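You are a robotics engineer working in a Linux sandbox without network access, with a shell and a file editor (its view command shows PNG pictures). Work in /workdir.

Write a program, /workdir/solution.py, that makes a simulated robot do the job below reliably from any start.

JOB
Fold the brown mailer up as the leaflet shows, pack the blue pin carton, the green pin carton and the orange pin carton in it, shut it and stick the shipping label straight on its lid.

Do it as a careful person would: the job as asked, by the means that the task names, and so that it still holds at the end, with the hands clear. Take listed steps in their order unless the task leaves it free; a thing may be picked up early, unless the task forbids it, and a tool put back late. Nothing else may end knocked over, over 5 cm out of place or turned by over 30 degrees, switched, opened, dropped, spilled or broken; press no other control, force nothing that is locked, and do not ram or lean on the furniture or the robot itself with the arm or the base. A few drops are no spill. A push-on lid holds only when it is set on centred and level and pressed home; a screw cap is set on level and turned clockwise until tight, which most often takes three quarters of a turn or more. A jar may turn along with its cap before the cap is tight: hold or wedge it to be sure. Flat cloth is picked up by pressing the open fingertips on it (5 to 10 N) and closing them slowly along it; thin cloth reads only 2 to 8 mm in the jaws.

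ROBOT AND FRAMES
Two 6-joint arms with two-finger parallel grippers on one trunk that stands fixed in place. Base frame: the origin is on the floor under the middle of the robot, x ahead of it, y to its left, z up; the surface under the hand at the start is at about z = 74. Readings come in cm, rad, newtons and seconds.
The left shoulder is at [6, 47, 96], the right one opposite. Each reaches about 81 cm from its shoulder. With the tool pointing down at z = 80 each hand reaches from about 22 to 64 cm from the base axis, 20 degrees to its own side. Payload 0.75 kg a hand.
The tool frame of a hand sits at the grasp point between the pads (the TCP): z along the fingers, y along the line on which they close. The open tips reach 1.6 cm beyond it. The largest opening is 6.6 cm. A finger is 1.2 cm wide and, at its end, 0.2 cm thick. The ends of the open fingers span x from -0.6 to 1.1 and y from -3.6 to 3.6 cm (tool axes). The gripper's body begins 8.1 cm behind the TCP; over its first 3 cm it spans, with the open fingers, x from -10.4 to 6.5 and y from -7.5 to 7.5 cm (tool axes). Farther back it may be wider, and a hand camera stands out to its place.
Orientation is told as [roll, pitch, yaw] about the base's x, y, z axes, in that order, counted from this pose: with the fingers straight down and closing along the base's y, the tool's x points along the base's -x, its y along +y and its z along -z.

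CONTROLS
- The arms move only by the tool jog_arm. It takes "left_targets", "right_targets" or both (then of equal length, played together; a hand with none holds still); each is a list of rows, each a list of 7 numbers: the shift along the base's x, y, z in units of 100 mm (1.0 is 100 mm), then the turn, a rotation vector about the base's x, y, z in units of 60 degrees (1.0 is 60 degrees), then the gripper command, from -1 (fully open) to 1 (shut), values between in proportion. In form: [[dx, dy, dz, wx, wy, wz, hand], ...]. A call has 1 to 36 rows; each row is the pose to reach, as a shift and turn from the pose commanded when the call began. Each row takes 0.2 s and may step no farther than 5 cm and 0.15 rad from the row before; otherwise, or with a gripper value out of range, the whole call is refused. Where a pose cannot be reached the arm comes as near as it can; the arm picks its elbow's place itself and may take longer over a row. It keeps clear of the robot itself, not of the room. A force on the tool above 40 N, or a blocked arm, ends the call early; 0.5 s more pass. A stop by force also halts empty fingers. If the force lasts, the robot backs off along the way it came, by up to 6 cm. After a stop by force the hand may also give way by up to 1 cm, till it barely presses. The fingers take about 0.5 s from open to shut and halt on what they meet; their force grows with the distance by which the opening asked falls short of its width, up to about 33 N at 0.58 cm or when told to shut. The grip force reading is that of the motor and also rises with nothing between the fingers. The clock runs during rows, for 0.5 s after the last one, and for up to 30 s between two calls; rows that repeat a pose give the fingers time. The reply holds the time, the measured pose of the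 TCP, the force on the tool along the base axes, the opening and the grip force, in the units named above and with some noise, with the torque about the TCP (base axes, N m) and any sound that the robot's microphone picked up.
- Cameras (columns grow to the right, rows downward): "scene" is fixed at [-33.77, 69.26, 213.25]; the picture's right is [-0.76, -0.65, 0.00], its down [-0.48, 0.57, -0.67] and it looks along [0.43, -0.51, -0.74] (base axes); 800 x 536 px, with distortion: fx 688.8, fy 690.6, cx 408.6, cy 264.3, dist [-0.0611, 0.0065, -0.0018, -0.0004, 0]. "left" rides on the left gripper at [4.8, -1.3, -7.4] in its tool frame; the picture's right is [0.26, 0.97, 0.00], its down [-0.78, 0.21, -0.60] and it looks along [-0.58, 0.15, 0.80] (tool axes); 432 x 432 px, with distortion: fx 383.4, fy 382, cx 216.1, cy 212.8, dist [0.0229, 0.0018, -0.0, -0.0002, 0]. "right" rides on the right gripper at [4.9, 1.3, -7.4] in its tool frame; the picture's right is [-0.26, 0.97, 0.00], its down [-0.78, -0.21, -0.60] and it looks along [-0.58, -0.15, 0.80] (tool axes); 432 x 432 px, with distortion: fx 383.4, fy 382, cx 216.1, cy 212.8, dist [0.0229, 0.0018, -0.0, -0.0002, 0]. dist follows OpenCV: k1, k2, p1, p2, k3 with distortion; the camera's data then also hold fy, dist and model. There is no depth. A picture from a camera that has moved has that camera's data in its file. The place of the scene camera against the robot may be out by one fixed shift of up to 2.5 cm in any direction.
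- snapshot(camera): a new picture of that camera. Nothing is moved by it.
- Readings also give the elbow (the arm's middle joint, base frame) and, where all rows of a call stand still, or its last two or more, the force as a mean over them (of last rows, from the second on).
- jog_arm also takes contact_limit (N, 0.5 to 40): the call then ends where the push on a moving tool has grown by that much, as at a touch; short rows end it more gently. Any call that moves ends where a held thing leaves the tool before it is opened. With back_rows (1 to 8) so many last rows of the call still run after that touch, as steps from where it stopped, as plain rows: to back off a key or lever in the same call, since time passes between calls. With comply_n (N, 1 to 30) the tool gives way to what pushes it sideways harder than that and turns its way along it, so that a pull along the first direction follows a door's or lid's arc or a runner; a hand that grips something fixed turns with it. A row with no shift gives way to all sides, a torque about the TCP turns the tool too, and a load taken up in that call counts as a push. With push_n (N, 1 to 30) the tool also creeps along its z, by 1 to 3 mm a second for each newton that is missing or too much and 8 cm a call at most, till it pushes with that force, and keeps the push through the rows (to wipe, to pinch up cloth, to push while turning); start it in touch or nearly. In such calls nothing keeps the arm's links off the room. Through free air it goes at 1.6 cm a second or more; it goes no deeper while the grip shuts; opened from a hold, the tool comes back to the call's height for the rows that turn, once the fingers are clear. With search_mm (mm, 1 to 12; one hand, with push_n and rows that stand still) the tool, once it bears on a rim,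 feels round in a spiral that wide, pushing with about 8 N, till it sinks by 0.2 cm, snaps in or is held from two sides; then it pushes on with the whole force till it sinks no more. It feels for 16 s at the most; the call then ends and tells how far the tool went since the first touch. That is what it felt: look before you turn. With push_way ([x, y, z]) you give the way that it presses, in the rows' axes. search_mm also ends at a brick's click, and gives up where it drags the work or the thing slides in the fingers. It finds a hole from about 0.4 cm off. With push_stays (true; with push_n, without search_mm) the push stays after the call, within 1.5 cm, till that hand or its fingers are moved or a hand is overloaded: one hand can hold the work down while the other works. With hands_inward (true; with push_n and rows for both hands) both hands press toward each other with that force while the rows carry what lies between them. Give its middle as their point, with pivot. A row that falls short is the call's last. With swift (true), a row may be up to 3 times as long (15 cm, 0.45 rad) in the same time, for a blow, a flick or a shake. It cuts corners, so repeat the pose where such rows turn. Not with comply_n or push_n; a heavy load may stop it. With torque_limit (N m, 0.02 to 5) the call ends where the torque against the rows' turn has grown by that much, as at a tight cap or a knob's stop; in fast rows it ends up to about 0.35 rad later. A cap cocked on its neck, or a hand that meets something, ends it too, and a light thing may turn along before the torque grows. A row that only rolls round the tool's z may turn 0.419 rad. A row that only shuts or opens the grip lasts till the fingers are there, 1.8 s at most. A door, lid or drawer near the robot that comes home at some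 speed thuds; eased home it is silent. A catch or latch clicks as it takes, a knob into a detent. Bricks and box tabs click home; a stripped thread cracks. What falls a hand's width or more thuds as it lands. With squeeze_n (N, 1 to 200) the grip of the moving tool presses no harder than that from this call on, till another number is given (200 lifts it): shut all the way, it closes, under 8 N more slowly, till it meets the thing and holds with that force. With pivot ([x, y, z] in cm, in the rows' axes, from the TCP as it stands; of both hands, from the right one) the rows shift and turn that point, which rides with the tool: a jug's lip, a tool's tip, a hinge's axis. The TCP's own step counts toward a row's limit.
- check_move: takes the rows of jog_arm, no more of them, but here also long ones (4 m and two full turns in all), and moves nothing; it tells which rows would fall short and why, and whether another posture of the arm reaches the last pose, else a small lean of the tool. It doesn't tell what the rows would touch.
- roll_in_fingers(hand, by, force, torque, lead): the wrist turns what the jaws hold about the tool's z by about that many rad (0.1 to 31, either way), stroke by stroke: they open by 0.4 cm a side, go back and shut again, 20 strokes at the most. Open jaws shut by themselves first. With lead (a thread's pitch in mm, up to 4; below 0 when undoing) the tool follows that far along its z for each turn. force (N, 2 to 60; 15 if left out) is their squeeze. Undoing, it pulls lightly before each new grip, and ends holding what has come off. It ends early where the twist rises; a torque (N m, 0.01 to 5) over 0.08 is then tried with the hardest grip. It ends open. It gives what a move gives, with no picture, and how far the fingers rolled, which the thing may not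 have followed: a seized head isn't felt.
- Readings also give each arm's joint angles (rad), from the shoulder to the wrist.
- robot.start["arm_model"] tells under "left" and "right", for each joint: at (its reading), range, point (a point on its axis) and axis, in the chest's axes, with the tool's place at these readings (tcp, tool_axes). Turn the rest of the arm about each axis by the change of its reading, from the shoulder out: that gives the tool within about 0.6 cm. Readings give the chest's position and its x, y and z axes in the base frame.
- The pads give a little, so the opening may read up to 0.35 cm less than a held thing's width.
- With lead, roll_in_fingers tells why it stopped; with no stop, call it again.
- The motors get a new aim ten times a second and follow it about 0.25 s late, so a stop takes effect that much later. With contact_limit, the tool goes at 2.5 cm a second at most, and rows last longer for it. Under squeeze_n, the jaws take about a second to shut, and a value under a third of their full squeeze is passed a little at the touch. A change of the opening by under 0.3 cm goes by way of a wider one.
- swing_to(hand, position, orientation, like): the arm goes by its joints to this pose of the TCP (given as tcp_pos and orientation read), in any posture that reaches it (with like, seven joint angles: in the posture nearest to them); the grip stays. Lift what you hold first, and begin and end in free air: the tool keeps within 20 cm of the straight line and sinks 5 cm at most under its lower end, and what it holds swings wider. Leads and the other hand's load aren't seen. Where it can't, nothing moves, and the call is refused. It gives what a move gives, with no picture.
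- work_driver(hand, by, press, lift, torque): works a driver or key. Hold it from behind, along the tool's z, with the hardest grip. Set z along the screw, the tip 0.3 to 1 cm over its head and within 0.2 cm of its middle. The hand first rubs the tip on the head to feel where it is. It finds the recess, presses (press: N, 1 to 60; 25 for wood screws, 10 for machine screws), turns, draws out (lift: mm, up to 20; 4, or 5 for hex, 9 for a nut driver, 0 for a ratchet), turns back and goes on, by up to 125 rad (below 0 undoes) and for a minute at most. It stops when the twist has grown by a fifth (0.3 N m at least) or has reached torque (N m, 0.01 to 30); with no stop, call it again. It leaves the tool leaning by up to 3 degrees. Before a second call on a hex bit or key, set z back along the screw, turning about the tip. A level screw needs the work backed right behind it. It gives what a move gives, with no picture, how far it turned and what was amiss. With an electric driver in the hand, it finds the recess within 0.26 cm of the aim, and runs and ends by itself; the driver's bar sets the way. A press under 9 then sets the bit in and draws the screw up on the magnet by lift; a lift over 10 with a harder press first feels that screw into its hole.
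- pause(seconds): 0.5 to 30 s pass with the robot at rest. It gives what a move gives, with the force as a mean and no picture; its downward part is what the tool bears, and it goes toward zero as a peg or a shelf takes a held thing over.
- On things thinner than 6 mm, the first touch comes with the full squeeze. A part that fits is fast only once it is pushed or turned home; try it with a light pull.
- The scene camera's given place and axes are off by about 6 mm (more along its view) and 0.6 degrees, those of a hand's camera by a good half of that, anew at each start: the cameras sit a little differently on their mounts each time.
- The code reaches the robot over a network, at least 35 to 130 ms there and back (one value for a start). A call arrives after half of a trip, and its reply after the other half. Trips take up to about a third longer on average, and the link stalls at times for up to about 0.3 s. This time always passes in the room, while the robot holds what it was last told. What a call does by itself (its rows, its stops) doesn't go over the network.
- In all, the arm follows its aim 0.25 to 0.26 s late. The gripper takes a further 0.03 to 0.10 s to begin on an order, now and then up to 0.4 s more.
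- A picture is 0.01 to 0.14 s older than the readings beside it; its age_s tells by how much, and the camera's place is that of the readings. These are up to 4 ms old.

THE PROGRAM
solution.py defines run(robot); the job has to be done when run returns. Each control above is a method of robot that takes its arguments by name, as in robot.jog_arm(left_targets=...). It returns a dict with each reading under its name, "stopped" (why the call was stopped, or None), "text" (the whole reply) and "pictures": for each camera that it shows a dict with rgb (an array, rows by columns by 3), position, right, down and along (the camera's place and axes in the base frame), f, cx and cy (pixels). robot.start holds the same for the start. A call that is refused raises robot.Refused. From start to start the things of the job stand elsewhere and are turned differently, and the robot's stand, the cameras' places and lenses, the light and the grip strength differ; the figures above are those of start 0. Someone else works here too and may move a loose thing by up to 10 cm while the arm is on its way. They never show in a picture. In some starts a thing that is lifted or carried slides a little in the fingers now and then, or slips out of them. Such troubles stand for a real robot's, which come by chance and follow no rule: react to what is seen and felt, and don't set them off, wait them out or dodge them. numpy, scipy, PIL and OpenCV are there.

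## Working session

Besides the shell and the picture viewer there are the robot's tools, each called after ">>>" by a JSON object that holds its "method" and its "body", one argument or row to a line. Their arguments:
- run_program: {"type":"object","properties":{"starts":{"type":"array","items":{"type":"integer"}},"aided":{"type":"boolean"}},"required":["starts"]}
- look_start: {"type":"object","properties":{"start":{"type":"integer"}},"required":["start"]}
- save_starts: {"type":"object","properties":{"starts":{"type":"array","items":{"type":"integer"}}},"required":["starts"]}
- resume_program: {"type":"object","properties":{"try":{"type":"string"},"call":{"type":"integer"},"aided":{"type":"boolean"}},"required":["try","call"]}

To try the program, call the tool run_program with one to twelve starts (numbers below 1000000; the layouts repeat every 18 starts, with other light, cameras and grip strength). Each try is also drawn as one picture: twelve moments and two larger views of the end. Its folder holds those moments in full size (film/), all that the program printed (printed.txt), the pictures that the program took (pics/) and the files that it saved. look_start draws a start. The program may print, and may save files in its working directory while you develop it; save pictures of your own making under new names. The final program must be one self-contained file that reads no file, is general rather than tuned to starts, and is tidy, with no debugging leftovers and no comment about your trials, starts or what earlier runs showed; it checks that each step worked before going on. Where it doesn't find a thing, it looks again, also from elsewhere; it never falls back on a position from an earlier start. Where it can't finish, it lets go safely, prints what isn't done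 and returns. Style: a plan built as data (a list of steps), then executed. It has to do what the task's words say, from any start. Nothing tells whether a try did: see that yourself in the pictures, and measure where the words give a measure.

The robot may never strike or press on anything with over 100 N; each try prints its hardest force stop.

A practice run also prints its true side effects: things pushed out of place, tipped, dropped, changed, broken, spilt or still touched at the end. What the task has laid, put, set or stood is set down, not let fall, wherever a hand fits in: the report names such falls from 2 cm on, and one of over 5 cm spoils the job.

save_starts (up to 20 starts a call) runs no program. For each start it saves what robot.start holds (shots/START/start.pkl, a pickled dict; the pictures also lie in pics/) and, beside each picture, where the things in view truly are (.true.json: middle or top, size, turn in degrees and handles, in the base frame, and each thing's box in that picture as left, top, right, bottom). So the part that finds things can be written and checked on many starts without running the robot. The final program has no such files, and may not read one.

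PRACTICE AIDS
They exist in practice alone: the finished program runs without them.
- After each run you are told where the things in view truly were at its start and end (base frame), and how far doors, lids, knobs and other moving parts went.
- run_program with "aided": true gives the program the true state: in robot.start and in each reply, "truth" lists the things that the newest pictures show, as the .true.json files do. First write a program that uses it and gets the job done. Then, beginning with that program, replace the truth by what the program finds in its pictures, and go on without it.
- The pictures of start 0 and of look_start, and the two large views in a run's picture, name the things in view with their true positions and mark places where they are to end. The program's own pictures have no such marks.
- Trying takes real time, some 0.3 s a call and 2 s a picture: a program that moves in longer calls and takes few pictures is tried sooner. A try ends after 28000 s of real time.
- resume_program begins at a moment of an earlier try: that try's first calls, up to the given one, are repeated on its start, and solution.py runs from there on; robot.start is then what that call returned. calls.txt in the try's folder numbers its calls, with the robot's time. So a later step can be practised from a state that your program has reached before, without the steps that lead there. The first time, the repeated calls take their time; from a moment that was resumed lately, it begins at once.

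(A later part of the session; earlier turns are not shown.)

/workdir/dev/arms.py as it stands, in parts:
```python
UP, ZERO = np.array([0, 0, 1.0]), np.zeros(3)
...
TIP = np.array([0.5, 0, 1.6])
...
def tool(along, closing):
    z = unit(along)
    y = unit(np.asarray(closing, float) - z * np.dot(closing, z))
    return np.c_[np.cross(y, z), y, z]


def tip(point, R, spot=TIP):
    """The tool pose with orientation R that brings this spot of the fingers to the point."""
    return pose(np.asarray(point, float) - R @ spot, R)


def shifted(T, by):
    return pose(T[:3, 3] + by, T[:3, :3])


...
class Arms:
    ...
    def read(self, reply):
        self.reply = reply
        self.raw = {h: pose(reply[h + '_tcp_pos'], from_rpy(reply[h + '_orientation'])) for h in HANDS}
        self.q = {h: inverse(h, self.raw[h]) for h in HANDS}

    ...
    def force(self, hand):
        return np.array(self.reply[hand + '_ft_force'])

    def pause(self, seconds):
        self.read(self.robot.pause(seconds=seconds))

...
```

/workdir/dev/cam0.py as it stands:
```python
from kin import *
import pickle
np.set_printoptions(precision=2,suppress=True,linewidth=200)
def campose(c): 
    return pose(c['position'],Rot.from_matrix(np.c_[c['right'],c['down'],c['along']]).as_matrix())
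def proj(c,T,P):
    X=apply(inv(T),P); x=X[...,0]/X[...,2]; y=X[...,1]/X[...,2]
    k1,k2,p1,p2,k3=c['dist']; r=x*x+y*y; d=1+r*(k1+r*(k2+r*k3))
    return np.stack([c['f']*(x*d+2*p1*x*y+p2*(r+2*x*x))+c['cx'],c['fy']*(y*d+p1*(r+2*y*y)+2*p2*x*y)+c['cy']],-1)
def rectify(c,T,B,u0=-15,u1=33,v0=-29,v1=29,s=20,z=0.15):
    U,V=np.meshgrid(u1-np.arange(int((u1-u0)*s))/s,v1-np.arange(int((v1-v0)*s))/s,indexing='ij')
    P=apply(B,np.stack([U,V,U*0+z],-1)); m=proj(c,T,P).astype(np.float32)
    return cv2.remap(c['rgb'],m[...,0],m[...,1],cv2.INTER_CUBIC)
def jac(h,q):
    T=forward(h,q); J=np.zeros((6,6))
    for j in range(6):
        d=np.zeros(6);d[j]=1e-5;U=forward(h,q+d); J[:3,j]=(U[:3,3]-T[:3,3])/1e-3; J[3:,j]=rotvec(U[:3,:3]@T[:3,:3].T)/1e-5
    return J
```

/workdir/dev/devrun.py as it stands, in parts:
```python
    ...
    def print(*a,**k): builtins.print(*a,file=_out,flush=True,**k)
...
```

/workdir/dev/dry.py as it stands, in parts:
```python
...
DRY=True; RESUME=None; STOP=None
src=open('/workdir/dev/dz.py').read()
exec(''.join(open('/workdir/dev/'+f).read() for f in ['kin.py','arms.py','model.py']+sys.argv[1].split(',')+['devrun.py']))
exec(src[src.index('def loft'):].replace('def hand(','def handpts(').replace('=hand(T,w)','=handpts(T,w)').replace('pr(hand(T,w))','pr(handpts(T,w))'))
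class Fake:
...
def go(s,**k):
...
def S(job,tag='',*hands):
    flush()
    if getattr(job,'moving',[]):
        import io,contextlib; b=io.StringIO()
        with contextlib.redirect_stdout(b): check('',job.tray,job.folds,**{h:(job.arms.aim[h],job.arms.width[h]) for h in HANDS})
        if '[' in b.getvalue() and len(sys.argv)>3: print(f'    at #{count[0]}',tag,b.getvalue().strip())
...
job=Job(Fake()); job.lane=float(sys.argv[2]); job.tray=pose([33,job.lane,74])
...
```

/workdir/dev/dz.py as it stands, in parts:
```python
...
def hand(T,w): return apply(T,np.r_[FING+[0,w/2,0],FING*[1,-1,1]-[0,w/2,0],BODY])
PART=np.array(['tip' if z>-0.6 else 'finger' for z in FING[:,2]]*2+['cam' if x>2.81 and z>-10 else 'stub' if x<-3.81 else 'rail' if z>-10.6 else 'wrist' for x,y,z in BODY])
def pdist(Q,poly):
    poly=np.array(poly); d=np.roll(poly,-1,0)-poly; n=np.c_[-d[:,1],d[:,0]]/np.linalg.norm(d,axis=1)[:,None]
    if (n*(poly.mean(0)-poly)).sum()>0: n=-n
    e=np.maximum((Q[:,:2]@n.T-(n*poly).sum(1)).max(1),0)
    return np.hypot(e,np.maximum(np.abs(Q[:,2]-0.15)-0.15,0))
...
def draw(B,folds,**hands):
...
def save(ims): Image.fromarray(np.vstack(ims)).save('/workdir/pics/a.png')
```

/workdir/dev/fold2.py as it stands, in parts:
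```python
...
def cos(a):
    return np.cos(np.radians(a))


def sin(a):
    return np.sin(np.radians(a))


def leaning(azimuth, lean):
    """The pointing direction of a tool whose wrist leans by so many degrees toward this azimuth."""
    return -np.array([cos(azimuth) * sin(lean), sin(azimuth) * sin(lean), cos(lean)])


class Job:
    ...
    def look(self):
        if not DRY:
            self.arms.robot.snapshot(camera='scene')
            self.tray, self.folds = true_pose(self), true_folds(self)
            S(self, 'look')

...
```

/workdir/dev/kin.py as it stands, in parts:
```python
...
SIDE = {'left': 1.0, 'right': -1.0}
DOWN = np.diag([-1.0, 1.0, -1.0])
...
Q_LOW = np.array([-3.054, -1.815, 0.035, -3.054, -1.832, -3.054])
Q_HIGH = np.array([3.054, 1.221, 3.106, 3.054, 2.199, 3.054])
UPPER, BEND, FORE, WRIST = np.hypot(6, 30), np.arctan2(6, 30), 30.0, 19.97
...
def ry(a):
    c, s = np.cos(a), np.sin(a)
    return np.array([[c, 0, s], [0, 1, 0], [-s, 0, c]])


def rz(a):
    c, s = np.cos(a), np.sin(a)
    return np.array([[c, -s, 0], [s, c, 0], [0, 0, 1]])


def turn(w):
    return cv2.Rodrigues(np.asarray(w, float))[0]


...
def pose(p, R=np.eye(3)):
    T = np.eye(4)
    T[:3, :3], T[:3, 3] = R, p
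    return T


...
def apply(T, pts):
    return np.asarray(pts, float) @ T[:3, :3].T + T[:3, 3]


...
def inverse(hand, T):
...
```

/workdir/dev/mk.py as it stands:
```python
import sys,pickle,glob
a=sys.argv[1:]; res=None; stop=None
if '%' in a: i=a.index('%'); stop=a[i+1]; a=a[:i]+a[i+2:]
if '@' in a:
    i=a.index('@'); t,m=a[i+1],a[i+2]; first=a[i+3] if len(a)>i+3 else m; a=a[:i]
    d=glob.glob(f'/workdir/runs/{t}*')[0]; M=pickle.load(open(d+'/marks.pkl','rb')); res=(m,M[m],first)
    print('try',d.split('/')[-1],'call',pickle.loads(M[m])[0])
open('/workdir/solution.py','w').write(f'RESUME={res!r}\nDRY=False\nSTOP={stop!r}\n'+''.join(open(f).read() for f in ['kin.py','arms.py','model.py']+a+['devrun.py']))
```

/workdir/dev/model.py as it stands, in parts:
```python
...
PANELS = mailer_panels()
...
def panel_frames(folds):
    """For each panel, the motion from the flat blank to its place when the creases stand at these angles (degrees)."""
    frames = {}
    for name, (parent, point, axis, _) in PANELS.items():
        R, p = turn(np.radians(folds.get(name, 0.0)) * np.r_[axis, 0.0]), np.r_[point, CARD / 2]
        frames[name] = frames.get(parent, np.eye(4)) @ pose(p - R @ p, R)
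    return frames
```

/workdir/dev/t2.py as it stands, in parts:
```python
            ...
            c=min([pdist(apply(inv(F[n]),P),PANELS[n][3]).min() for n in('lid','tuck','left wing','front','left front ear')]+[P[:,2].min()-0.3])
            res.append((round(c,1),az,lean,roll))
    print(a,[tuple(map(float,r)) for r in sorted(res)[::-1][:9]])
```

>>> {"method": "resume_program", "body": {
  "try": "022_start7",
  "call": 100,
  "aided": true
}}

```text
start 7: the program ran to its end; ended at 233 s after 25 calls; force stops 0; side effects: none; picture: runs/029_start7/film.png
truly, at the start (base frame, cm): brown mailer middle [34.5, -1.0, 74.1], turned -88.0 degrees; blue pin carton middle [51.0, 28.6, 74.8], turned -180.0 degrees; brown mailer inside top [34.9, -1.0, 74.3], turned -88.0 degrees; green pin carton middle [52.8, 21.8, 74.8], turned -9.0 degrees; orange pin carton middle [55.2, 35.8, 74.8], turned -17.0 degrees; shipping label middle [43.1, -52.7, 81.5], turned -108.0 degrees; brown mailer right outer wall middle [35.1, -15.5, 74.1], turned to -0.0 degrees (shut 90.0, open 0.0); brown mailer left inner wall middle [33.7, 21.4, 74.1], turned to 0.0 degrees (shut 90.0, open 0.0); brown mailer right front ear middle [25.8, -14.4, 74.1], turned to -0.0 degrees (shut 90.0, open 0.0); brown mailer left wall top middle [33.8, 17.5, 74.1], turned to 0.0 degrees (shut 90.0, open 0.0); brown mailer right wall top middle [35.2, -19.5, 74.1], turned to 0.0 degrees (shut 90.0, open 0.0); brown mailer front wall middle [25.2, -1.4, 74.1], turned to -0.0 degrees (shut 90.0, open 0.0); brown mailer right back ear middle [44.2, -13.7, 74.1], turned to 0.0 degrees (shut 90.0, open 0.0); brown mailer left outer wall middle [34.0, 13.5, 74.1], turned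 to -0.0 degrees (shut 90.0, open 0.0); brown mailer back wall middle [43.8, -0.7, 74.1], turned to -0.0 degrees (shut 90.0, open 0.0); brown mailer left back ear middle [43.2, 12.3, 74.1], turned to 0.0 degrees (shut 90.0, open 0.0)
truly, at the end (base frame, cm): brown mailer middle [44.6, 2.7, 74.1], turned -90.0 degrees; blue pin carton middle [34.3, 48.1, 74.8], turned -90.0 degrees; green pin carton middle [26.4, 47.9, 74.8], turned 90.0 degrees; orange pin carton middle [42.4, 48.6, 74.8], turned -91.0 degrees; shipping label middle [43.1, -52.7, 81.5], turned -108.0 degrees; brown mailer right front ear middle [38.0, -10.3, 77.5], turned to 0.5 degrees (shut 90.0, open 0.0); brown mailer front wall middle [37.8, 2.7, 77.6], turned to 71.2 degrees (shut 90.0, open 0.0); brown mailer left wall top middle [44.5, 18.1, 80.2], turned to 40.4 degrees (shut 90.0, open 0.0); brown mailer right outer wall middle [44.7, -11.8, 74.2], turned to 0.1 degrees (shut 90.0, open 0.0); brown mailer left inner wall middle [44.6, 14.7, 81.7], turned to 69.6 degrees (shut 90.0, open 0.0); brown mailer right lid wing middle [53.2, -9.6, 86.6], turned to 0.1 degrees (shut 90.0, open 0.0); brown mailer right back ear middle [51.2, -10.3, 77.6], turned to -1.1 degrees (shut 90.0, open 0.0); brown mailer right wall top middle [44.8, -15.8, 74.2], turned to 0.4 degrees (shut 90.0, open 0.0); brown mailer left outer wall middle [44.5, 15.9, 77.0], turned to 50.9 degrees (shut 90.0, open 0.0); brown mailer right inner wall middle [44.8, -19.2, 76.0], turned to 30.1 degrees (shut 90.0, open 0.0); brown mailer lid middle [53.2, 2.8, 86.6], turned to 0.5 degrees (shut 90.0, open 0.0)
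truly, parts that move: brown mailer right outer wall turns from 90 (shut) to 0 (open) degrees: -0 at the start, -0 to 0.4 on the way, 0.1 at the end; brown mailer left inner wall turns from 90 (shut) to 0 (open) degrees: 0 at the start, 0 to 123.1 on the way, 69.6 at the end; brown mailer right front ear turns from 90 (shut) to 0 (open) degrees: -0 at the start, -0 to 0.5 on the way, 0.5 at the end; brown mailer left wall top turns from 90 (shut) to 0 (open) degrees: 0 at the start, -3.2 to 84.5 on the way, 40.4 at the end; brown mailer right wall top turns from 90 (shut) to 0 (open) degrees: 0 at the start, 0 to 0.4 on the way, 0.4 at the end; brown mailer front wall turns from 90 (shut) to 0 (open) degrees: -0 at the start, -0 to 88.6 on the way, 71.2 at the end; brown mailer right back ear turns from 90 (shut) to 0 (open) degrees: 0 at the start, -1.1 to 0 on the way, -1.1 at the end; brown mailer left outer wall turns from 90 (shut) to 0 (open) degrees: -0 at the start, -0 to 90.4 on the way, 50.9 at the end
```

```bash
cd /workdir; cat $(ls -d runs/* | tail -1)/out.txt
```

```text
== raise_side_left call 100 t 189.0
[102] pinched l: e[ 0.19  0.3  -0.11] F[-1.  2.  1.] w0.21 | [44.2, 2.8, 74.1] y0 t0 front=87 back=78 Lo=2 Lt=8 Li=53 Lfe=92 Lbe=85 Ri~30
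[103] raised l: e[-0.02  0.36 -0.46] F[-4.  5. -5.] w0.21 | [44.1, 2.8, 74.3] y0 t1 front=89 back~78 Lo=88 Lt=-3 Li=8 Lfe=92 Lbe=89 Ri~30
[104] deep l: e[0.2  0.15 0.78] F[-2.  4. 12.] w5.52 | [44.0, 2.8, 74.1] y0 t0 front=88 back=76 Lo=76 Li=31 Lfe=92 Lbe=85 Ri~30
[105] clamped l: e[ 0.25 -0.01  0.11] F[ 4. -2.  0.] w0.25 | [44.0, 2.8, 74.1] y0 t0 front=88 back=76 Lo=76 Li=8 Lfe=92 Lbe=85 Ri~30
[106] at (50, 95) l: e[0.26 0.12 0.39] F[-3.  4.  4.] w0.29 | [44.0, 2.8, 74.1] y0 t0 front=88 back=76 Lo=54 Lt=36 Li=11 Lfe=92 Lbe=85 Ri~30
[107] at (18, 108) l: e[0.27 0.51 0.06] F[-3.  6.  3.] w0.25 | [44.0, 2.8, 74.1] y0 t0 front=88 back=76 Lo=16 Lt=84 Li=12 Lfe=92 Lbe=85 Ri~30
[108] at (40, 108) l: e[ 0.33  0.76 -0.26] F[-1.  3.  0.] w0.25 | [44.0, 2.8, 74.1] y0 t0 front=88 back=76 Lo=35 Lt=67 Li=12 Lfe=92 Lbe=85 Ri~30
[110] look | [44.0, 2.8, 74.1] y0 t0 front=88 back=76 Lo=41 Lt=42 Li=24 Lfe=92 Lbe~85 Ri~30
== roll_side_left call 110 t 206.8
[112] near l: e[-0.08  0.02 -0.33] F[ 0.  0. -3.] w6.59 r: e[-0.16 -0.09 -0.04] F[ 0. -1. 12.] w0.21 | [44.0, 2.8, 74.1] y0 t0 front=88 back=75 Lo=73 Lt=42 Li=25 Lfe=92 Lbe~85 Ri~30
[113] bend 70 l: e[ 0.39  0.5  -0.05] F[-6.  6.  4.] w6.59 r: e[-0.13 -0.11 -0.04] F[ 0. -1. 12.] w0.21 | [44.1, 2.7, 74.2] y0 t0 front=88 back=75 Lo=90 Lt=42 Li=29 Lfe=92 Lbe~85 Ri~30
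[114] bend 110 l: e[ 0.39  0.52 -0.14] F[0. 3. 0.] w5.48 r: e[-0.09 -0.14 -0.04] F[ 1.  0. 12.] w0.21 | [44.2, 2.7, 74.1] y-1 t0 front=87 back=75 Lo=90 Lt=62 Li=45 Lfe=92 Lbe~85 Ri~30
[115] bend 150 l: e[0.59 0.23 0.31] F[-3.  5.  5.] w3.15 r: e[-0.05 -0.19 -0.05] F[-1. -1. 12.] w0.21 | [44.3, 2.6, 74.1] y-1 t0 front=87 back=75 Lo=90 Lt=52 Li=92 Lfe=92 Lbe~85 Ri~30
[116] bend 165 l: e[0.59 0.08 0.64] F[-4.  5.  8.] w2.46 r: e[-0.04 -0.2  -0.05] F[ 0. -1. 12.] w0.21 | [44.3, 2.6, 74.1] y-1 t0 front=87 back=75 Lo=90 Lt=48 Li=106 Lfe=92 Lbe~85 Ri~30
== seat_left call 116 t 218.6
[117] squeezed l: e[ 0.33 -0.5   0.33] F[ 2. -2.  1.] w2.44 | [44.3, 2.5, 74.1] y-1 t0 front=88 back=76 Lo=90 Lt=47 Li=112 Lfe=92 Lbe~85 Ri~30
[118] squeezed l: e[ 0.32 -0.16 -0.19] F[ 6. -6. 22.] w1.78 | [44.3, 2.5, 74.1] y-1 t0 front=87 back=76 Lo=90 Lt=51 Li=117 Lfe=90 Lbe~85 Ri~30
[119] squeezed l: e[-0.26  0.25 -0.74] F[ 2. -2. 22.] w0.97 | [44.3, 2.6, 74.1] y-1 t0 front=87 back=77 Lo=90 Lt=55 Li=123 Lfe=90 Lbe~85 Ri~30
[120] loose l: e[-0.3  -0.49 -0.5 ] F[-1. -2. -3.] w3.51 | [44.3, 2.7, 74.1] y-1 t0 front=87 back=78 Lo=90 Lt=41 Li=117 Lfe=90 Lbe~85 Ri~30
[123] look | [44.3, 2.7, 74.1] y-1 t0 front=87 back=78 Lo~51 Lt=40 Li=70 Lfe~90 Lbe~85 Ri=30
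== leave_right call 123 t 231.0
[125] look | [44.6, 2.7, 74.1] y0 t0 front=71 back~75 Lo=51 Lt=40 Li=70 Lfe~90 Lbe~85 Ri=30
== end call 125 t 233.2
```

```bash
cd /workdir/dev; cat > x2.py <<'E'


def over(job):
    arms = job.arms
    job.look()

    def finger(a, r=5.8, off=0.4):
        R = ry(-np.radians(np.interp(a, (25, 70, 140), (14, 24, 10)))) @ tool(leaning(90, 18), U)
        return job.tray @ tip([-5.65 - r * cos(a) - off * sin(a), -5.0, 0.15 + r * sin(a) - off * cos(a)], R)
    arms.go(step=2.5, left=[shifted(finger(60, 5.8, 1.5), 6 * UP), finger(60, 5.8, 1.5)])
    job.moving = ['front']
    for stage in ((75, 90, 105, 120), (135,), (145,), (155,), (165,), (175,), (185,)):
        arms.go(step=1.2, left=[finger(a) for a in stage], hold=1)
        job.folds['front'] = stage[-1]
        S(job, f'front {stage[-1]}', 'left', 'right')
        if np.linalg.norm(arms.force('left')) > 25:
            break
    arms.pause(5)
    S(job, 'held', 'left')
    arms.go(step=1.5, left=[finger(a) for a in (150, 120, 100, 80)] + [finger(70, 5.5, 1.5), shifted(finger(70, 5.5, 1.5), 6 * UP)])
    job.moving = []
    job.look()
    arms.pause(5)
    job.look()


PLAN = [(setup,), (over,)]
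E
python3 dry.py fold2.py,x1.py,x2.py 3 | tail -12; python3 mk.py fold2.py x1.py x2.py @ 018 fold_ears_left over
```

```text
== setup () 0 # 0
== over () 0 # 0
  ROW TOO LONG 1 left 19.2 1.63
  ROW TOO LONG 1 right 37.7 1.74
try 018_start7 call 67Traceback (most recent call last):
  File "/workdir/dev/dry.py", line 70, in <module>
    print('==',p[0].__name__,p[1:],round(clock[0]),'#',count[0]); p[0](job,*p[1:])
                                                                  ~~~~^^^^^^^^^^^^
  File "<string>", line 849, in over
  File "<string>", line 180, in force
KeyError: 'left_ft_force'
```

>>> {"method": "resume_program", "body": {
  "try": "018_start7",
  "call": 67,
  "aided": true
}}

```text
start 7: the program ran to its end; ended at 165 s after 14 calls; force stops 0; side effects: mailer is still touched; mailer right side is still touched; picture: runs/030_start7/film.png
truly, at the start (base frame, cm): brown mailer middle [34.5, -1.0, 74.1], turned -88.0 degrees; blue pin carton middle [51.0, 28.6, 74.8], turned -180.0 degrees; brown mailer inside top [34.9, -1.0, 74.3], turned -88.0 degrees; green pin carton middle [52.8, 21.8, 74.8], turned -9.0 degrees; orange pin carton middle [55.2, 35.8, 74.8], turned -17.0 degrees; shipping label middle [43.1, -52.7, 81.5], turned -108.0 degrees; brown mailer right outer wall middle [35.1, -15.5, 74.1], turned to -0.0 degrees (shut 90.0, open 0.0); brown mailer left inner wall middle [33.7, 21.4, 74.1], turned to 0.0 degrees (shut 90.0, open 0.0); brown mailer right front ear middle [25.8, -14.4, 74.1], turned to -0.0 degrees (shut 90.0, open 0.0); brown mailer left wall top middle [33.8, 17.5, 74.1], turned to 0.0 degrees (shut 90.0, open 0.0); brown mailer right wall top middle [35.2, -19.5, 74.1], turned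 to 0.0 degrees (shut 90.0, open 0.0); brown mailer front wall middle [25.2, -1.4, 74.1], turned to -0.0 degrees (shut 90.0, open 0.0); brown mailer right back ear middle [44.2, -13.7, 74.1], turned to 0.0 degrees (shut 90.0, open 0.0); brown mailer left outer wall middle [34.0, 13.5, 74.1], turned to -0.0 degrees (shut 90.0, open 0.0); brown mailer back wall middle [43.8, -0.7, 74.1], turned to -0.0 degrees (shut 90.0, open 0.0); brown mailer left back ear middle [43.2, 12.3, 74.1], turned to 0.0 degrees (shut 90.0, open 0.0)
truly, at the end (base frame, cm): brown mailer middle [45.3, 2.6, 74.2], turned -92.0 degrees; blue pin carton middle [34.3, 48.1, 74.8], turned -90.0 degrees; brown mailer inside top [45.7, 2.6, 74.3], turned -92.0 degrees; green pin carton middle [26.4, 47.9, 74.8], turned 90.0 degrees; orange pin carton middle [42.4, 48.6, 74.8], turned -91.0 degrees; shipping label middle [43.1, -52.7, 81.5], turned -108.0 degrees; brown mailer right outer wall middle [44.6, -11.9, 74.2], turned to 0.1 degrees (shut 90.0, open 0.0); brown mailer right back ear middle [51.4, -10.7, 77.5], turned to -1.2 degrees (shut 90.0, open 0.0); brown mailer right wall top middle [44.5, -15.9, 74.2], turned to 0.4 degrees (shut 90.0, open 0.0); brown mailer right front ear middle [37.7, -9.5, 77.8], turned to -42.9 degrees (shut 90.0, open 0.0); brown mailer right inner wall middle [44.3, -19.3, 76.0], turned to 30.1 degrees (shut 90.0, open 0.0); brown mailer front wall middle [39.9, 2.8, 77.8], turned to 95.2 degrees (shut 90.0, open 0.0); brown mailer back wall middle [52.0, 2.3, 77.7], turned to 72.7 degrees (shut 90.0, open 0.0); brown mailer right lid wing middle [54.1, -10.2, 86.3], turned to 0.1 degrees (shut 90.0, open 0.0); brown mailer lid middle [54.6, 2.2, 86.4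], turned to 0.7 degrees (shut 90.0, open 0.0); brown mailer left front ear middle [38.7, 15.2, 77.8], turned to -42.9 degrees (shut 90.0, open 0.0)
truly, parts that move: brown mailer right outer wall turns from 90 (shut) to 0 (open) degrees: -0 at the start, -0 to 0.2 on the way, 0.1 at the end; brown mailer left inner wall turns from 90 (shut) to 0 (open) degrees: 0 at the start, 0 to 0 on the way, 0 at the end; brown mailer right front ear turns from 90 (shut) to 0 (open) degrees: -0 at the start, -77.2 to 0.6 on the way, -42.9 at the end; brown mailer left wall top turns from 90 (shut) to 0 (open) degrees: 0 at the start, 0 to 0 on the way, 0 at the end; brown mailer right wall top turns from 90 (shut) to 0 (open) degrees: 0 at the start, 0 to 0.4 on the way, 0.4 at the end; brown mailer front wall turns from 90 (shut) to 0 (open) degrees: -0 at the start, -0 to 161 on the way, 95.2 at the end; brown mailer right back ear turns from 90 (shut) to 0 (open) degrees: 0 at the start, -1.2 to 0 on the way, -1.2 at the end; brown mailer left outer wall turns from 90 (shut) to 0 (open) degrees: -0 at the start, -0 to -0 on the way, -0 at the end
```

```bash
cd /workdir; cat $(ls -d runs/* | tail -1)/out.txt
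```

```text
== over call 67 t 138.9
[68] look | [44.5, 2.9, 74.2] y1 t0 front=71 back=73 Li~29 Ri=30
[70] front 120 l: e[-0.76 -0.5   0.07] F[-7.  6.  2.] w0.0 r: e[ 0.37 -0.42 -0.07] F[ 4.  1. 17.] w0.0 | [44.5, 2.9, 74.1] y1 t0 front=111 back=73 Li~29 Ri=30
[71] front 135 l: e[-0.85 -0.61  0.11] F[-7.  5.  2.] w0.0 r: e[ 0.37 -0.43 -0.07] F[ 4.  1. 18.] w0.0 | [44.5, 2.9, 74.1] y1 t0 front=126 back=73 Li~29 Ri=30
[72] front 145 l: e[-1.   -0.79  0.32] F[-8.  7.  5.] w0.0 r: e[ 0.37 -0.43 -0.07] F[ 4.  1. 17.] w0.0 | [44.5, 2.9, 74.1] y1 t0 front=133 back=73 Li~29 Ri=30 Rfe=-11
[73] front 155 l: e[-1.06 -0.86  0.77] F[-8.  8. 10.] w0.0 r: e[ 0.42 -0.5  -0.08] F[ 3. -3. 20.] w0.0 | [44.6, 2.8, 74.2] y0 t0 front=139 back=73 Li~29 Lfe=-8 Ri=30 Rfe=-26
[74] front 165 l: e[-0.87 -0.95  1.28] F[-13.  13.  14.] w0.0 r: e[ 0.57 -0.67 -0.09] F[ 2. -2. 20.] w0.0 | [45.1, 2.7, 74.1] y-2 t0 front=145 back=73 Li~29 Lfe=-20 Ri=30 Rfe=-38
[75] front 175 l: e[-0.62 -1.03  1.67] F[-11.  11.  16.] w0.0 r: e[ 0.63 -0.74 -0.08] F[ 1. -1. 20.] w0.0 | [45.2, 2.6, 74.1] y-2 t0 front=153 back=73 Li~29 Lfe=-45 Ri=30 Rfe=-52
[76] front 185 l: e[-0.36 -1.01  1.99] F[-8.  7. 18.] w0.0 r: e[ 0.63 -0.74 -0.07] F[ 3. -2. 19.] w0.0 | [45.2, 2.6, 74.1] y-2 t0 front=161 back=73 Li~29 Lfe=-76 Ri=30 Rfe=-76
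[77] held l: e[-0.33 -1.03  1.97] F[-8.  7. 16.] w0.0 | [45.3, 2.6, 74.1] y-2 t0 front=161 back=73 Li~29 Lfe=-77 Ri=30 Rfe=-77
[79] look | [45.3, 2.6, 74.2] y-2 t0 front=95 back=73 Li~29 Lfe=-43 Ri=30 Rfe=-43
[81] look | [45.3, 2.6, 74.2] y-2 t0 front=95 back=73 Li~29 Lfe=-43 Ri=30 Rfe=-43
== end call 81 t 164.9
```

```bash
cd /workdir/dev; cat dz.py; cat outline.py | head -70
```

```text
import sys; RESUME=None
exec(open('/workdir/dev/kin.py').read()+open('/workdir/dev/model.py').read()+open('/workdir/dev/core2.py').read().replace("open('out.txt','w')","sys.stdout"))
from PIL import Image
def loft(secs,n=7):
    P=[]
    for (z0,*a),(z1,*b) in zip(secs,secs[1:]):
        for t in np.linspace(0,1,int(abs(z1-z0)/0.5)+2):
            x0,x1,y0,y1=np.array(a)+t*(np.array(b)-a); z=z0+t*(z1-z0)
            xs=np.linspace(x0,x1,int((x1-x0)/0.6)+2); ys=np.linspace(y0,y1,int((y1-y0)/0.6)+2)
            P+=[(x,y,z) for x in xs for y in ys if t in(0,1) or x in(x0,x1) or y in(y0,y1)]
    return np.array(P)
FING=loft([(1.6,0,1.05,0,0.2),(-0.5,-0.9,1.4,0.1,1.1),(-3.8,-2.4,2.0,0.35,2.5),(-5.3,-2.9,2.9,0.45,2.6),(-7,-2,2,0.6,2.6)])
BODY=np.r_[loft([(-7,-2,2,-7.5,7.5),(-10.5,-2.8,2.8,-7.5,7.5)]),loft([(-7.2,2.8,6.6,-2.5,2.5),(-9.7,2.8,6.6,-2.5,2.5)]),loft([(-10.5,-3.8,2.8,-1.8,1.8),(-13.6,-3.8,2.5,-1.8,1.8),(-14,-3.6,3.6,-3.7,3.7),(-23,-3.6,3.6,-3.7,3.7)]),loft([(-9.6,-10.4,-3.8,-2.2,2.2),(-14.3,-10.4,-3.8,-2.2,2.2)])]
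def hand(T,w): return apply(T,np.r_[FING+[0,w/2,0],FING*[1,-1,1]-[0,w/2,0],BODY])
PART=np.array(['tip' if z>-0.6 else 'finger' for z in FING[:,2]]*2+['cam' if x>2.81 and z>-10 else 'stub' if x<-3.81 else 'rail' if z>-10.6 else 'wrist' for x,y,z in BODY])
def pdist(Q,poly):
    poly=np.array(poly); d=np.roll(poly,-1,0)-poly; n=np.c_[-d[:,1],d[:,0]]/np.linalg.norm(d,axis=1)[:,None]
    if (n*(poly.mean(0)-poly)).sum()>0: n=-n
    e=np.maximum((Q[:,:2]@n.T-(n*poly).sum(1)).max(1),0)
    return np.hypot(e,np.maximum(np.abs(Q[:,2]-0.15)-0.15,0))
def check(tag,B,folds,lim=0.7,**hands):
    from scipy.spatial import cKDTree
    F=panel_frames(folds); out=[]; PP=[]
    for h,T in hands.items():
        T,w=T if isinstance(T,tuple) else (T,0)
        q=inverse(h,T); d=np.linalg.norm(T[:3,3]-T[:3,2]*WRIST-[6,47*SIDE[h],96])
        o=f'{h[0]} d={d:.0f}'
        if q is None: o+=' UNREACH'
        else:
            o+=f' q3={np.degrees(q[3]):.0f} q4={np.degrees(q[4]):.0f} q5={np.degrees(q[5]):.0f}'
            if (q<Q_LOW+0.05).any() or (q>Q_HIGH-0.05).any(): o+=' LIMIT'
        P=hand(T,w); PP.append(P); m=PART!='tip'
        def rep(n,D):
            i=np.argmin(np.where(m,D,99)); return f' [{n}:{PART[i]} {D[i]:.1f}]' if D[i]<lim else ''
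        o+=rep('table',P[:,2]-74)+rep('plate',np.hypot(np.maximum(P[:,0]-19,0),np.maximum(P[:,2]-83,0))-0.5)
        for n,M in F.items(): o+=rep(n,pdist(apply(inv(B@M),P),PANELS[n][3]))
        out.append(o)
    if len(PP)==2: out.append(f'gap {cKDTree(PP[0]).query(PP[1])[0].min():.1f}')
    print(tag,' | '.join(out))
def draw(B,folds,**hands):
    F=panel_frames(folds); ims=[]
    for az,el in ((180,89),(180,0),(-90,0),(215,30)):
        R=(rz(np.radians(az))@ry(-np.radians(el))); V=np.array([R[:,1],-R[:,2],R[:,0]]); im=np.full((400,450,3),255,np.uint8)
        pr=lambda P:((P-B[:3,3]-[0,0,7])@V.T*[8,8,1]+[225,220,0])
        for h,T in hands.items():
            T,w=T if isinstance(T,tuple) else (T,0)
            for x,y,z in pr(hand(T,w)): cv2.circle(im,(int(x),int(y)),1,(90,90,255) if h=='left' else (60,160,60),-1)
        for n,M in F.items(): cv2.polylines(im,[pr(apply(B@M,np.c_[PANELS[n][3],[0.15]*len(PANELS[n][3])]))[:,:2].astype(np.int32)],True,(170,80,0),1,cv2.LINE_AA)
        ims.append(im)
    return np.hstack(ims)
def save(ims): Image.fromarray(np.vstack(ims)).save('/workdir/pics/a.png')
from cam0 import *
from scipy.optimize import least_squares
from scipy.ndimage import map_coordinates, gaussian_filter
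from PIL import Image
half=[(-12.95,0),(-12.95,10.55),(-12.75,10.55),(-12.75,13.3),(-11.3,15.75),(-6.3,15.75),(-5.8,15.75),(-5.8,18.13),(-5.35,18.13),(-5.35,26.0),(5.35,26.0),(5.35,18.13),(5.8,18.13),(5.8,15.75),(11.3,15.75),(12.75,13.3),(12.75,10.55),(13.2,10.2),(13.8,11.9),(15.4,14.1),(17.9,16.05),(20.9,16.05),(23.1,9.7),(23.8,9.7),(23.8,9.2),(28.4,9.2),(29.8,8.6),(30.4,7.2),(30.4,0)]
poly=np.array(half+[(u,-v) for u,v in half[::-1][1:-1]])
def samples(poly,step=0.4):
    P=[];N=[]
    for a,b in zip(poly,np.roll(poly,-1,0)):
        L=np.linalg.norm(b-a)
        if L<1: continue
        d=(b-a)/L
        for t in np.arange(0.3,L-0.29,step): P.append(a+d*t);N.append([-d[1],d[0]])
    return np.array(P),np.array(N)
P,N=samples(poly)
for su in(1,-1):
  for sv in(1,-1):
    sl=np.array([(1.8,10.0),(4.15,10.0),(4.15,10.45),(1.8,10.45)])*[su,sv]
    if su*sv<0: sl=sl[::-1]
    p,n=samples(sl,0.2); P=np.r_[P,p]; N=np.r_[N,n]
P=np.c_[P,P[:,0]*0+0.15];N=np.c_[N,N[:,0]*0]
def fit(c,B):
    T0=campose(c); im=gaussian_filter(c['rgb'].astype(float),(0.7,0.7,0)); x=np.zeros(6)
    TT=lambda x: pose(T0[:3,3]+x[:3],turn(x[3:]/57.3)@T0[:3,:3])
    W=apply(B,P);W2=apply(B,P+0.1*N)
    for rad in (25,15,8,4,3,2):
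        a=proj(c,TT(x),W); n=proj(c,TT(x),W2)-a; t=proj(c,TT(x),apply(B,P+0.1*np.cross(N,[0,0,1])))-a
        m=np.c_[-t[:,1],t[:,0]]; m/=np.linalg.norm(m,axis=1)[:,None]; n=m*np.sign((m*n).sum(1))[:,None]
        ok=(a>3).all(1)&(a<[im.shape[1]-4,im.shape[0]-4]).all(1)
        s=np.arange(-rad-2,rad+2.01,0.25); Q=a[:,None]+s[None,:,None]*n[:,None]
        C=np.stack([map_coordinates(im[...,k],[Q[...,1],Q[...,0]],order=1,mode='nearest') for k in range(3)],-1)
        br=(C[...,0]-C[...,2])/(C.sum(-1)+30)
        G=(C[:,4:-12,0]-C[:,12:-4,0])*(br[:,:-16]>0.08)*(br[:,16:]<0.08)*(C[:,16:].sum(-1)>170)
        k=G.argmax(1); ok&=G.max(1)>10; tgt=Q[np.arange(len(k)),k+8]
        f=lambda x: np.r_[((proj(c,TT(x),W[ok])-tgt[ok])*n[ok]).sum(1),x[:3]/1.0,x[3:]/3]
        x=least_squares(f,x,loss='cauchy',f_scale=max(rad/5,0.5)).x
    return TT(x),x,np.median(np.abs(f(x))),ok.sum()
if __name__=='__main__':
    log=pickle.load(open('/workdir/runs/003_start7/log.pkl','rb'))
    S=[r for k,c,r in log if k=='snap'][-17:]
    B=pose([34.5,-1,74.15],rz(np.radians(2.3)))
    acc=[]
    for r in S:
        h=list(r['pictures'])[0]; c=r['pictures'][h]; T,x,e,n=fit(c,B)
        if h!='scene':
            Tm=pose(r[h+'_tcp_pos'],from_rpy(r[h+'_orientation'])); Tt=T@inv(campose(c))@Tm
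            print(h,x,round(e,2),n,'tcp',Tt[:3,3]-Tm[:3,3],'rot tool',np.degrees(rotvec(Tm[:3,:3].T@Tt[:3,:3])),np.degrees(inverse(h,Tt)-inverse(h,Tm)))
            im=rectify(c,T,B,s=30); acc+=[im[:,:900].copy(),np.roll(im[:,::-1],1,1)[:,:900].copy()]
        else: print(x,e,n)
    A=np.array(acc); M=np.zeros(A.shape[1:],np.uint8)
    for i in range(0,A.shape[1],40):
        a=A[:,i:i+40].astype(np.float32); a[a.sum(-1)<170]=np.nan; M[i:i+40]=np.nan_to_num(np.nanmedian(a,0))
    Image.fromarray(M).save('../pics/blank.png')
    for u in range(-15,34,1): cv2.line(M,(0,(33-u)*30),(2000,(33-u)*30),(255,0,0) if u%5==0 else (150,150,255),1)
    for v in range(0,29,1): cv2.line(M,((29-v)*30,0),((29-v)*30,2000),(255,0,0) if v%5==0 else (150,150,255),1)
    Image.fromarray(M).save('../pics/a.png')
    for r in S:
        for t in r['truth']:
            if 'tuck' in t['name']: print(t, apply(inv(B),t['pivot']),apply(inv(B),t['centre']))
```

```bash
cd /workdir/dev; cat > opt.py <<'E'
"""DP over tool orientations (azimuth, lean, roll) along a tip path; numbers are for the left hand, mirrored for the right."""
import sys
src=open('/workdir/dev/dz.py').read()
exec(''.join(open('/workdir/dev/'+f).read() for f in ['kin.py','arms.py','model.py']))
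from PIL import Image
exec(src[src.index('def loft'):].replace('def hand(','def handpts(').replace('=hand(T,w)','=handpts(T,w)').replace('pr(hand(T,w))','pr(handpts(T,w))'))
from scipy.ndimage import distance_transform_edt as edt
np.set_printoptions(precision=1,suppress=True,linewidth=200)
cos=lambda a:np.cos(np.radians(a)); sin=lambda a:np.sin(np.radians(a))
def slant(s,az,lean,roll):
    return turn(np.radians(lean)*np.array([-sin(s*az),cos(s*az),0]))@rz(np.radians(s*roll))@DOWN
G=np.array([(az,l,r) for l in range(0,97,8) for az in (np.arange(0,360,max(7.5,360/np.ceil(360*sin(max(l,1))/9))) if l else [0]) for r in range(-180,180,15)])
LO=np.array([-32,-42,-3.]); H=0.35; DIM=(200,240,110)
def field(folds,extra=(),skip=()):
    g=np.ones(DIM,bool); F=panel_frames(folds); P=list(extra)
    for n,M in F.items():
        if n in skip: continue
        o=np.array(PANELS[n][3]); X,Y=np.meshgrid(np.arange(o[:,0].min(),o[:,0].max()+.01,0.2),np.arange(o[:,1].min(),o[:,1].max()+.01,0.2)); Q=np.c_[X.ravel(),Y.ravel(),X.ravel()*0+0.15]
        P.append(apply(M,Q[pdist(Q,o)<0.02]))
    I=np.round((np.vstack(P)-LO)/H).astype(int); I=I[((I>=0)&(I<DIM)).all(1)]; g[tuple(I.T)]=False; g[:,:,:int(round(3/H))+1]=False
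    return (edt(g)*H-0.1).astype(np.float32)
def solve(knots,trays,hand='left',cap=2.0,smooth=1.0,start=None,show=False,fixed=None):
    s=SIDE[hand]; Rs=np.array([slant(s,*g) for g in G]); costs=[]; info=[]
    for k in knots:
        w=k.get('width',0); spot=np.array(k.get('spot',TIP)); ok=np.ones(len(G),bool) if 'allow' not in k else k['allow'](Rs); kin=np.zeros(len(G)); Q=np.zeros((len(G),6))
        ok&=Rs[:,2,2]<0.15
        for i in np.nonzero(ok)[0]:
            for (x,y),hh in trays:
                m=np.diag([1,SIDE[hh]*s,1.]); T=tip(m@k['point']+[x,y,74],m@Rs[i]@m,m@spot); q=inverse(hh,T)
                if q is None or (q<Q_LOW+0.15).any() or (q>Q_HIGH-0.15).any(): ok[i]=False; break
                d=np.linalg.norm(T[:3,3]-T[:3,2]*WRIST-[6,47*SIDE[hh],96]); kin[i]=max(kin[i],max(d-57,0)**2*0.6+max(0.42-q[4],0)**2*60); Q[i]=q
        D=field(k['folds'],k.get('extra',()),k.get('skip',())); P=handpts(np.eye(4),w)-spot; r=np.linalg.norm(P,axis=1); keep=(r>1.5)&(np.arange(len(P))%2==0); P=P[keep]; need=np.minimum(0.55+0.12*r[keep],cap); part=PART[keep]
        c=np.full(len(G),1e6); inf={}
        for i in np.nonzero(ok)[0]:
            W=P@Rs[i].T+k['point']; d=D[tuple(np.clip(np.round((W-LO)/H).astype(int),0,np.array(DIM)-1).T)]
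            d=np.minimum(d,np.hypot(np.maximum(W[:,0]+min(t[0][0] for t in trays)-19,0),np.maximum(W[:,2]-9,0))); d=np.minimum(d,np.hypot(np.maximum(35-s*W[:,1],0),np.maximum(W[:,2]-7.6,0))+0.5)
            j=np.argmin(d/need); c[i]=10*max(1-d[j]/need[j],0)**2+kin[i]; inf[i]=(part[j],d[j],need[j],kin[i])
        costs.append(c); info.append((inf,Q))
    from scipy.spatial.transform import Rotation
    quat=Rotation.from_matrix(Rs).as_quat(); live=[np.nonzero(c<min(c.min()+6,1e5))[0] for c in costs]
    if any(len(l)==0 for l in live): print('no way at',[i for i,l in enumerate(live) if len(l)==0]); return
    tot=costs[0][live[0]]; back=[]
    for n in range(1,len(knots)):
        a,b=live[n-1],live[n]; best=np.zeros(len(b)); arg=np.zeros(len(b),int)
        for j0 in range(0,len(b),500):
            bb=b[j0:j0+500]; ang=2*np.arccos(np.clip(np.abs(quat[bb]@quat[a].T),0,1)); dq=np.abs(info[n][1][bb,None,3:]-info[n-1][1][None,a,3:]).max(-1)
            M=tot[None]+smooth*(4*ang**2+1.0*dq**2); arg[j0:j0+500]=M.argmin(1); best[j0:j0+500]=M.min(1)
        back.append(arg); tot=best+costs[n][b]
    j=tot.argmin(); path=[j]
    for arg in back[::-1]: j=arg[j]; path.append(j)
    ims=[]
    for n,j in enumerate(path[::-1]):
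        i=live[n][j]; p,d,need,kin=info[n][0][i]; print(knots[n].get('tag',n),'az,lean,roll',G[i],f'{p} {d:.1f}/{need:.1f} kin {kin:.1f} q',np.degrees(info[n][1][i,3:]).round())
        if show and n in show: B=pose([*trays[0][0],74]); ims.append(draw(B,knots[n]['folds'],**{hand:(B@tip(knots[n]['point'],Rs[i],np.array(knots[n].get('spot',TIP))),knots[n].get('width',0))}))
    if ims: save(ims)
E
cat > o1.py <<'E'
from opt import *
def ear(a,folds,h=2.2,r=4.4,wall='back'):
    f={**folds,f'left {wall} ear':a}; w=1 if wall=='back' else -1
    return dict(tag=a,folds=f,point=apply(panel_frames(f)[wall],[w*(5.65+h),10.49+r*cos(a)+0.65*sin(a),0.15+r*sin(a)-0.65*cos(a)]))
for x,front in((39,0),(42,88)):
    print(x,front)
    solve([ear(a,{'back':86,'front':front,'left inner':30,'right inner':30}) for a in(-50,-25,0,25,50,75,100,125,150)],[((x,0),'left'),((x,10),'right')][:1 if front==0 else 2])
E
time python3 o1.py
```

```text
39 0
-50 az,lean,roll [72. 48.  0.] finger 0.2/0.9 kin 0.0 q [ 56.  64. -10.]
-25 az,lean,roll [60. 48. 15.] tip 0.2/0.8 kin 0.0 q [50. 74. 13.]
0 az,lean,roll [48. 48. 15.] tip 0.6/0.7 kin 0.0 q [45. 82. 21.]
25 az,lean,roll [48. 48. 15.] tip 0.7/0.8 kin 0.0 q [46. 79. 19.]
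50 az,lean,roll [72. 48. 60.] stub 1.6/2.0 kin 0.0 q [63. 56. 39.]
75 az,lean,roll [96.9 40.  90. ] rail 1.4/1.9 kin 0.0 q [78. 31. 53.]
100 az,lean,roll [110.8  40.  135. ] tip 0.6/0.8 kin 0.4 q [99. 19. 80.]
125 az,lean,roll [120.  48. 150.] stub 2.3/2.0 kin 0.0 q [145.  23.  51.]
150 az,lean,roll [120.  48. 150.] cam 0.9/1.9 kin 0.3 q [142.  20.  55.]
42 88
-50 az,lean,roll [ 90.  64. 135.] rail -0.1/1.9 kin 0.0 q [ 87.  52. 101.]
-25 az,lean,roll [ 90.  64. 135.] rail -0.1/1.9 kin 0.0 q [90. 53. 96.]
0 az,lean,roll [ 84.7  56.  135. ] tip 0.2/0.9 kin 0.0 q [ 76.  51. 110.]
25 az,lean,roll [ 72.  48. 135.] tip 0.6/0.8 kin 0.0 q [ 58.  59. 131.]
50 az,lean,roll [ 60.  48. 135.] cam 0.9/1.7 kin 0.0 q [ 53.  69. 143.]
75 az,lean,roll [110.8  40.  165. ] rail 1.0/2.0 kin 0.9 q [ 67.  17. 149.]
100 az,lean,roll [110.8  40.  165. ] cam 1.3/1.9 kin 1.0 q [ 61.  17. 156.]
125 az,lean,roll [ 108.   48. -180.] cam 0.9/1.8 kin 0.4 q [ 93.  19. 140.]
150 az,lean,roll [ 105.9   56.  -150. ] rail 0.9/1.9 kin 0.0 q [110.  26. 154.]
real	0m40.709s
user	0m36.074s
sys	0m4.896s
```

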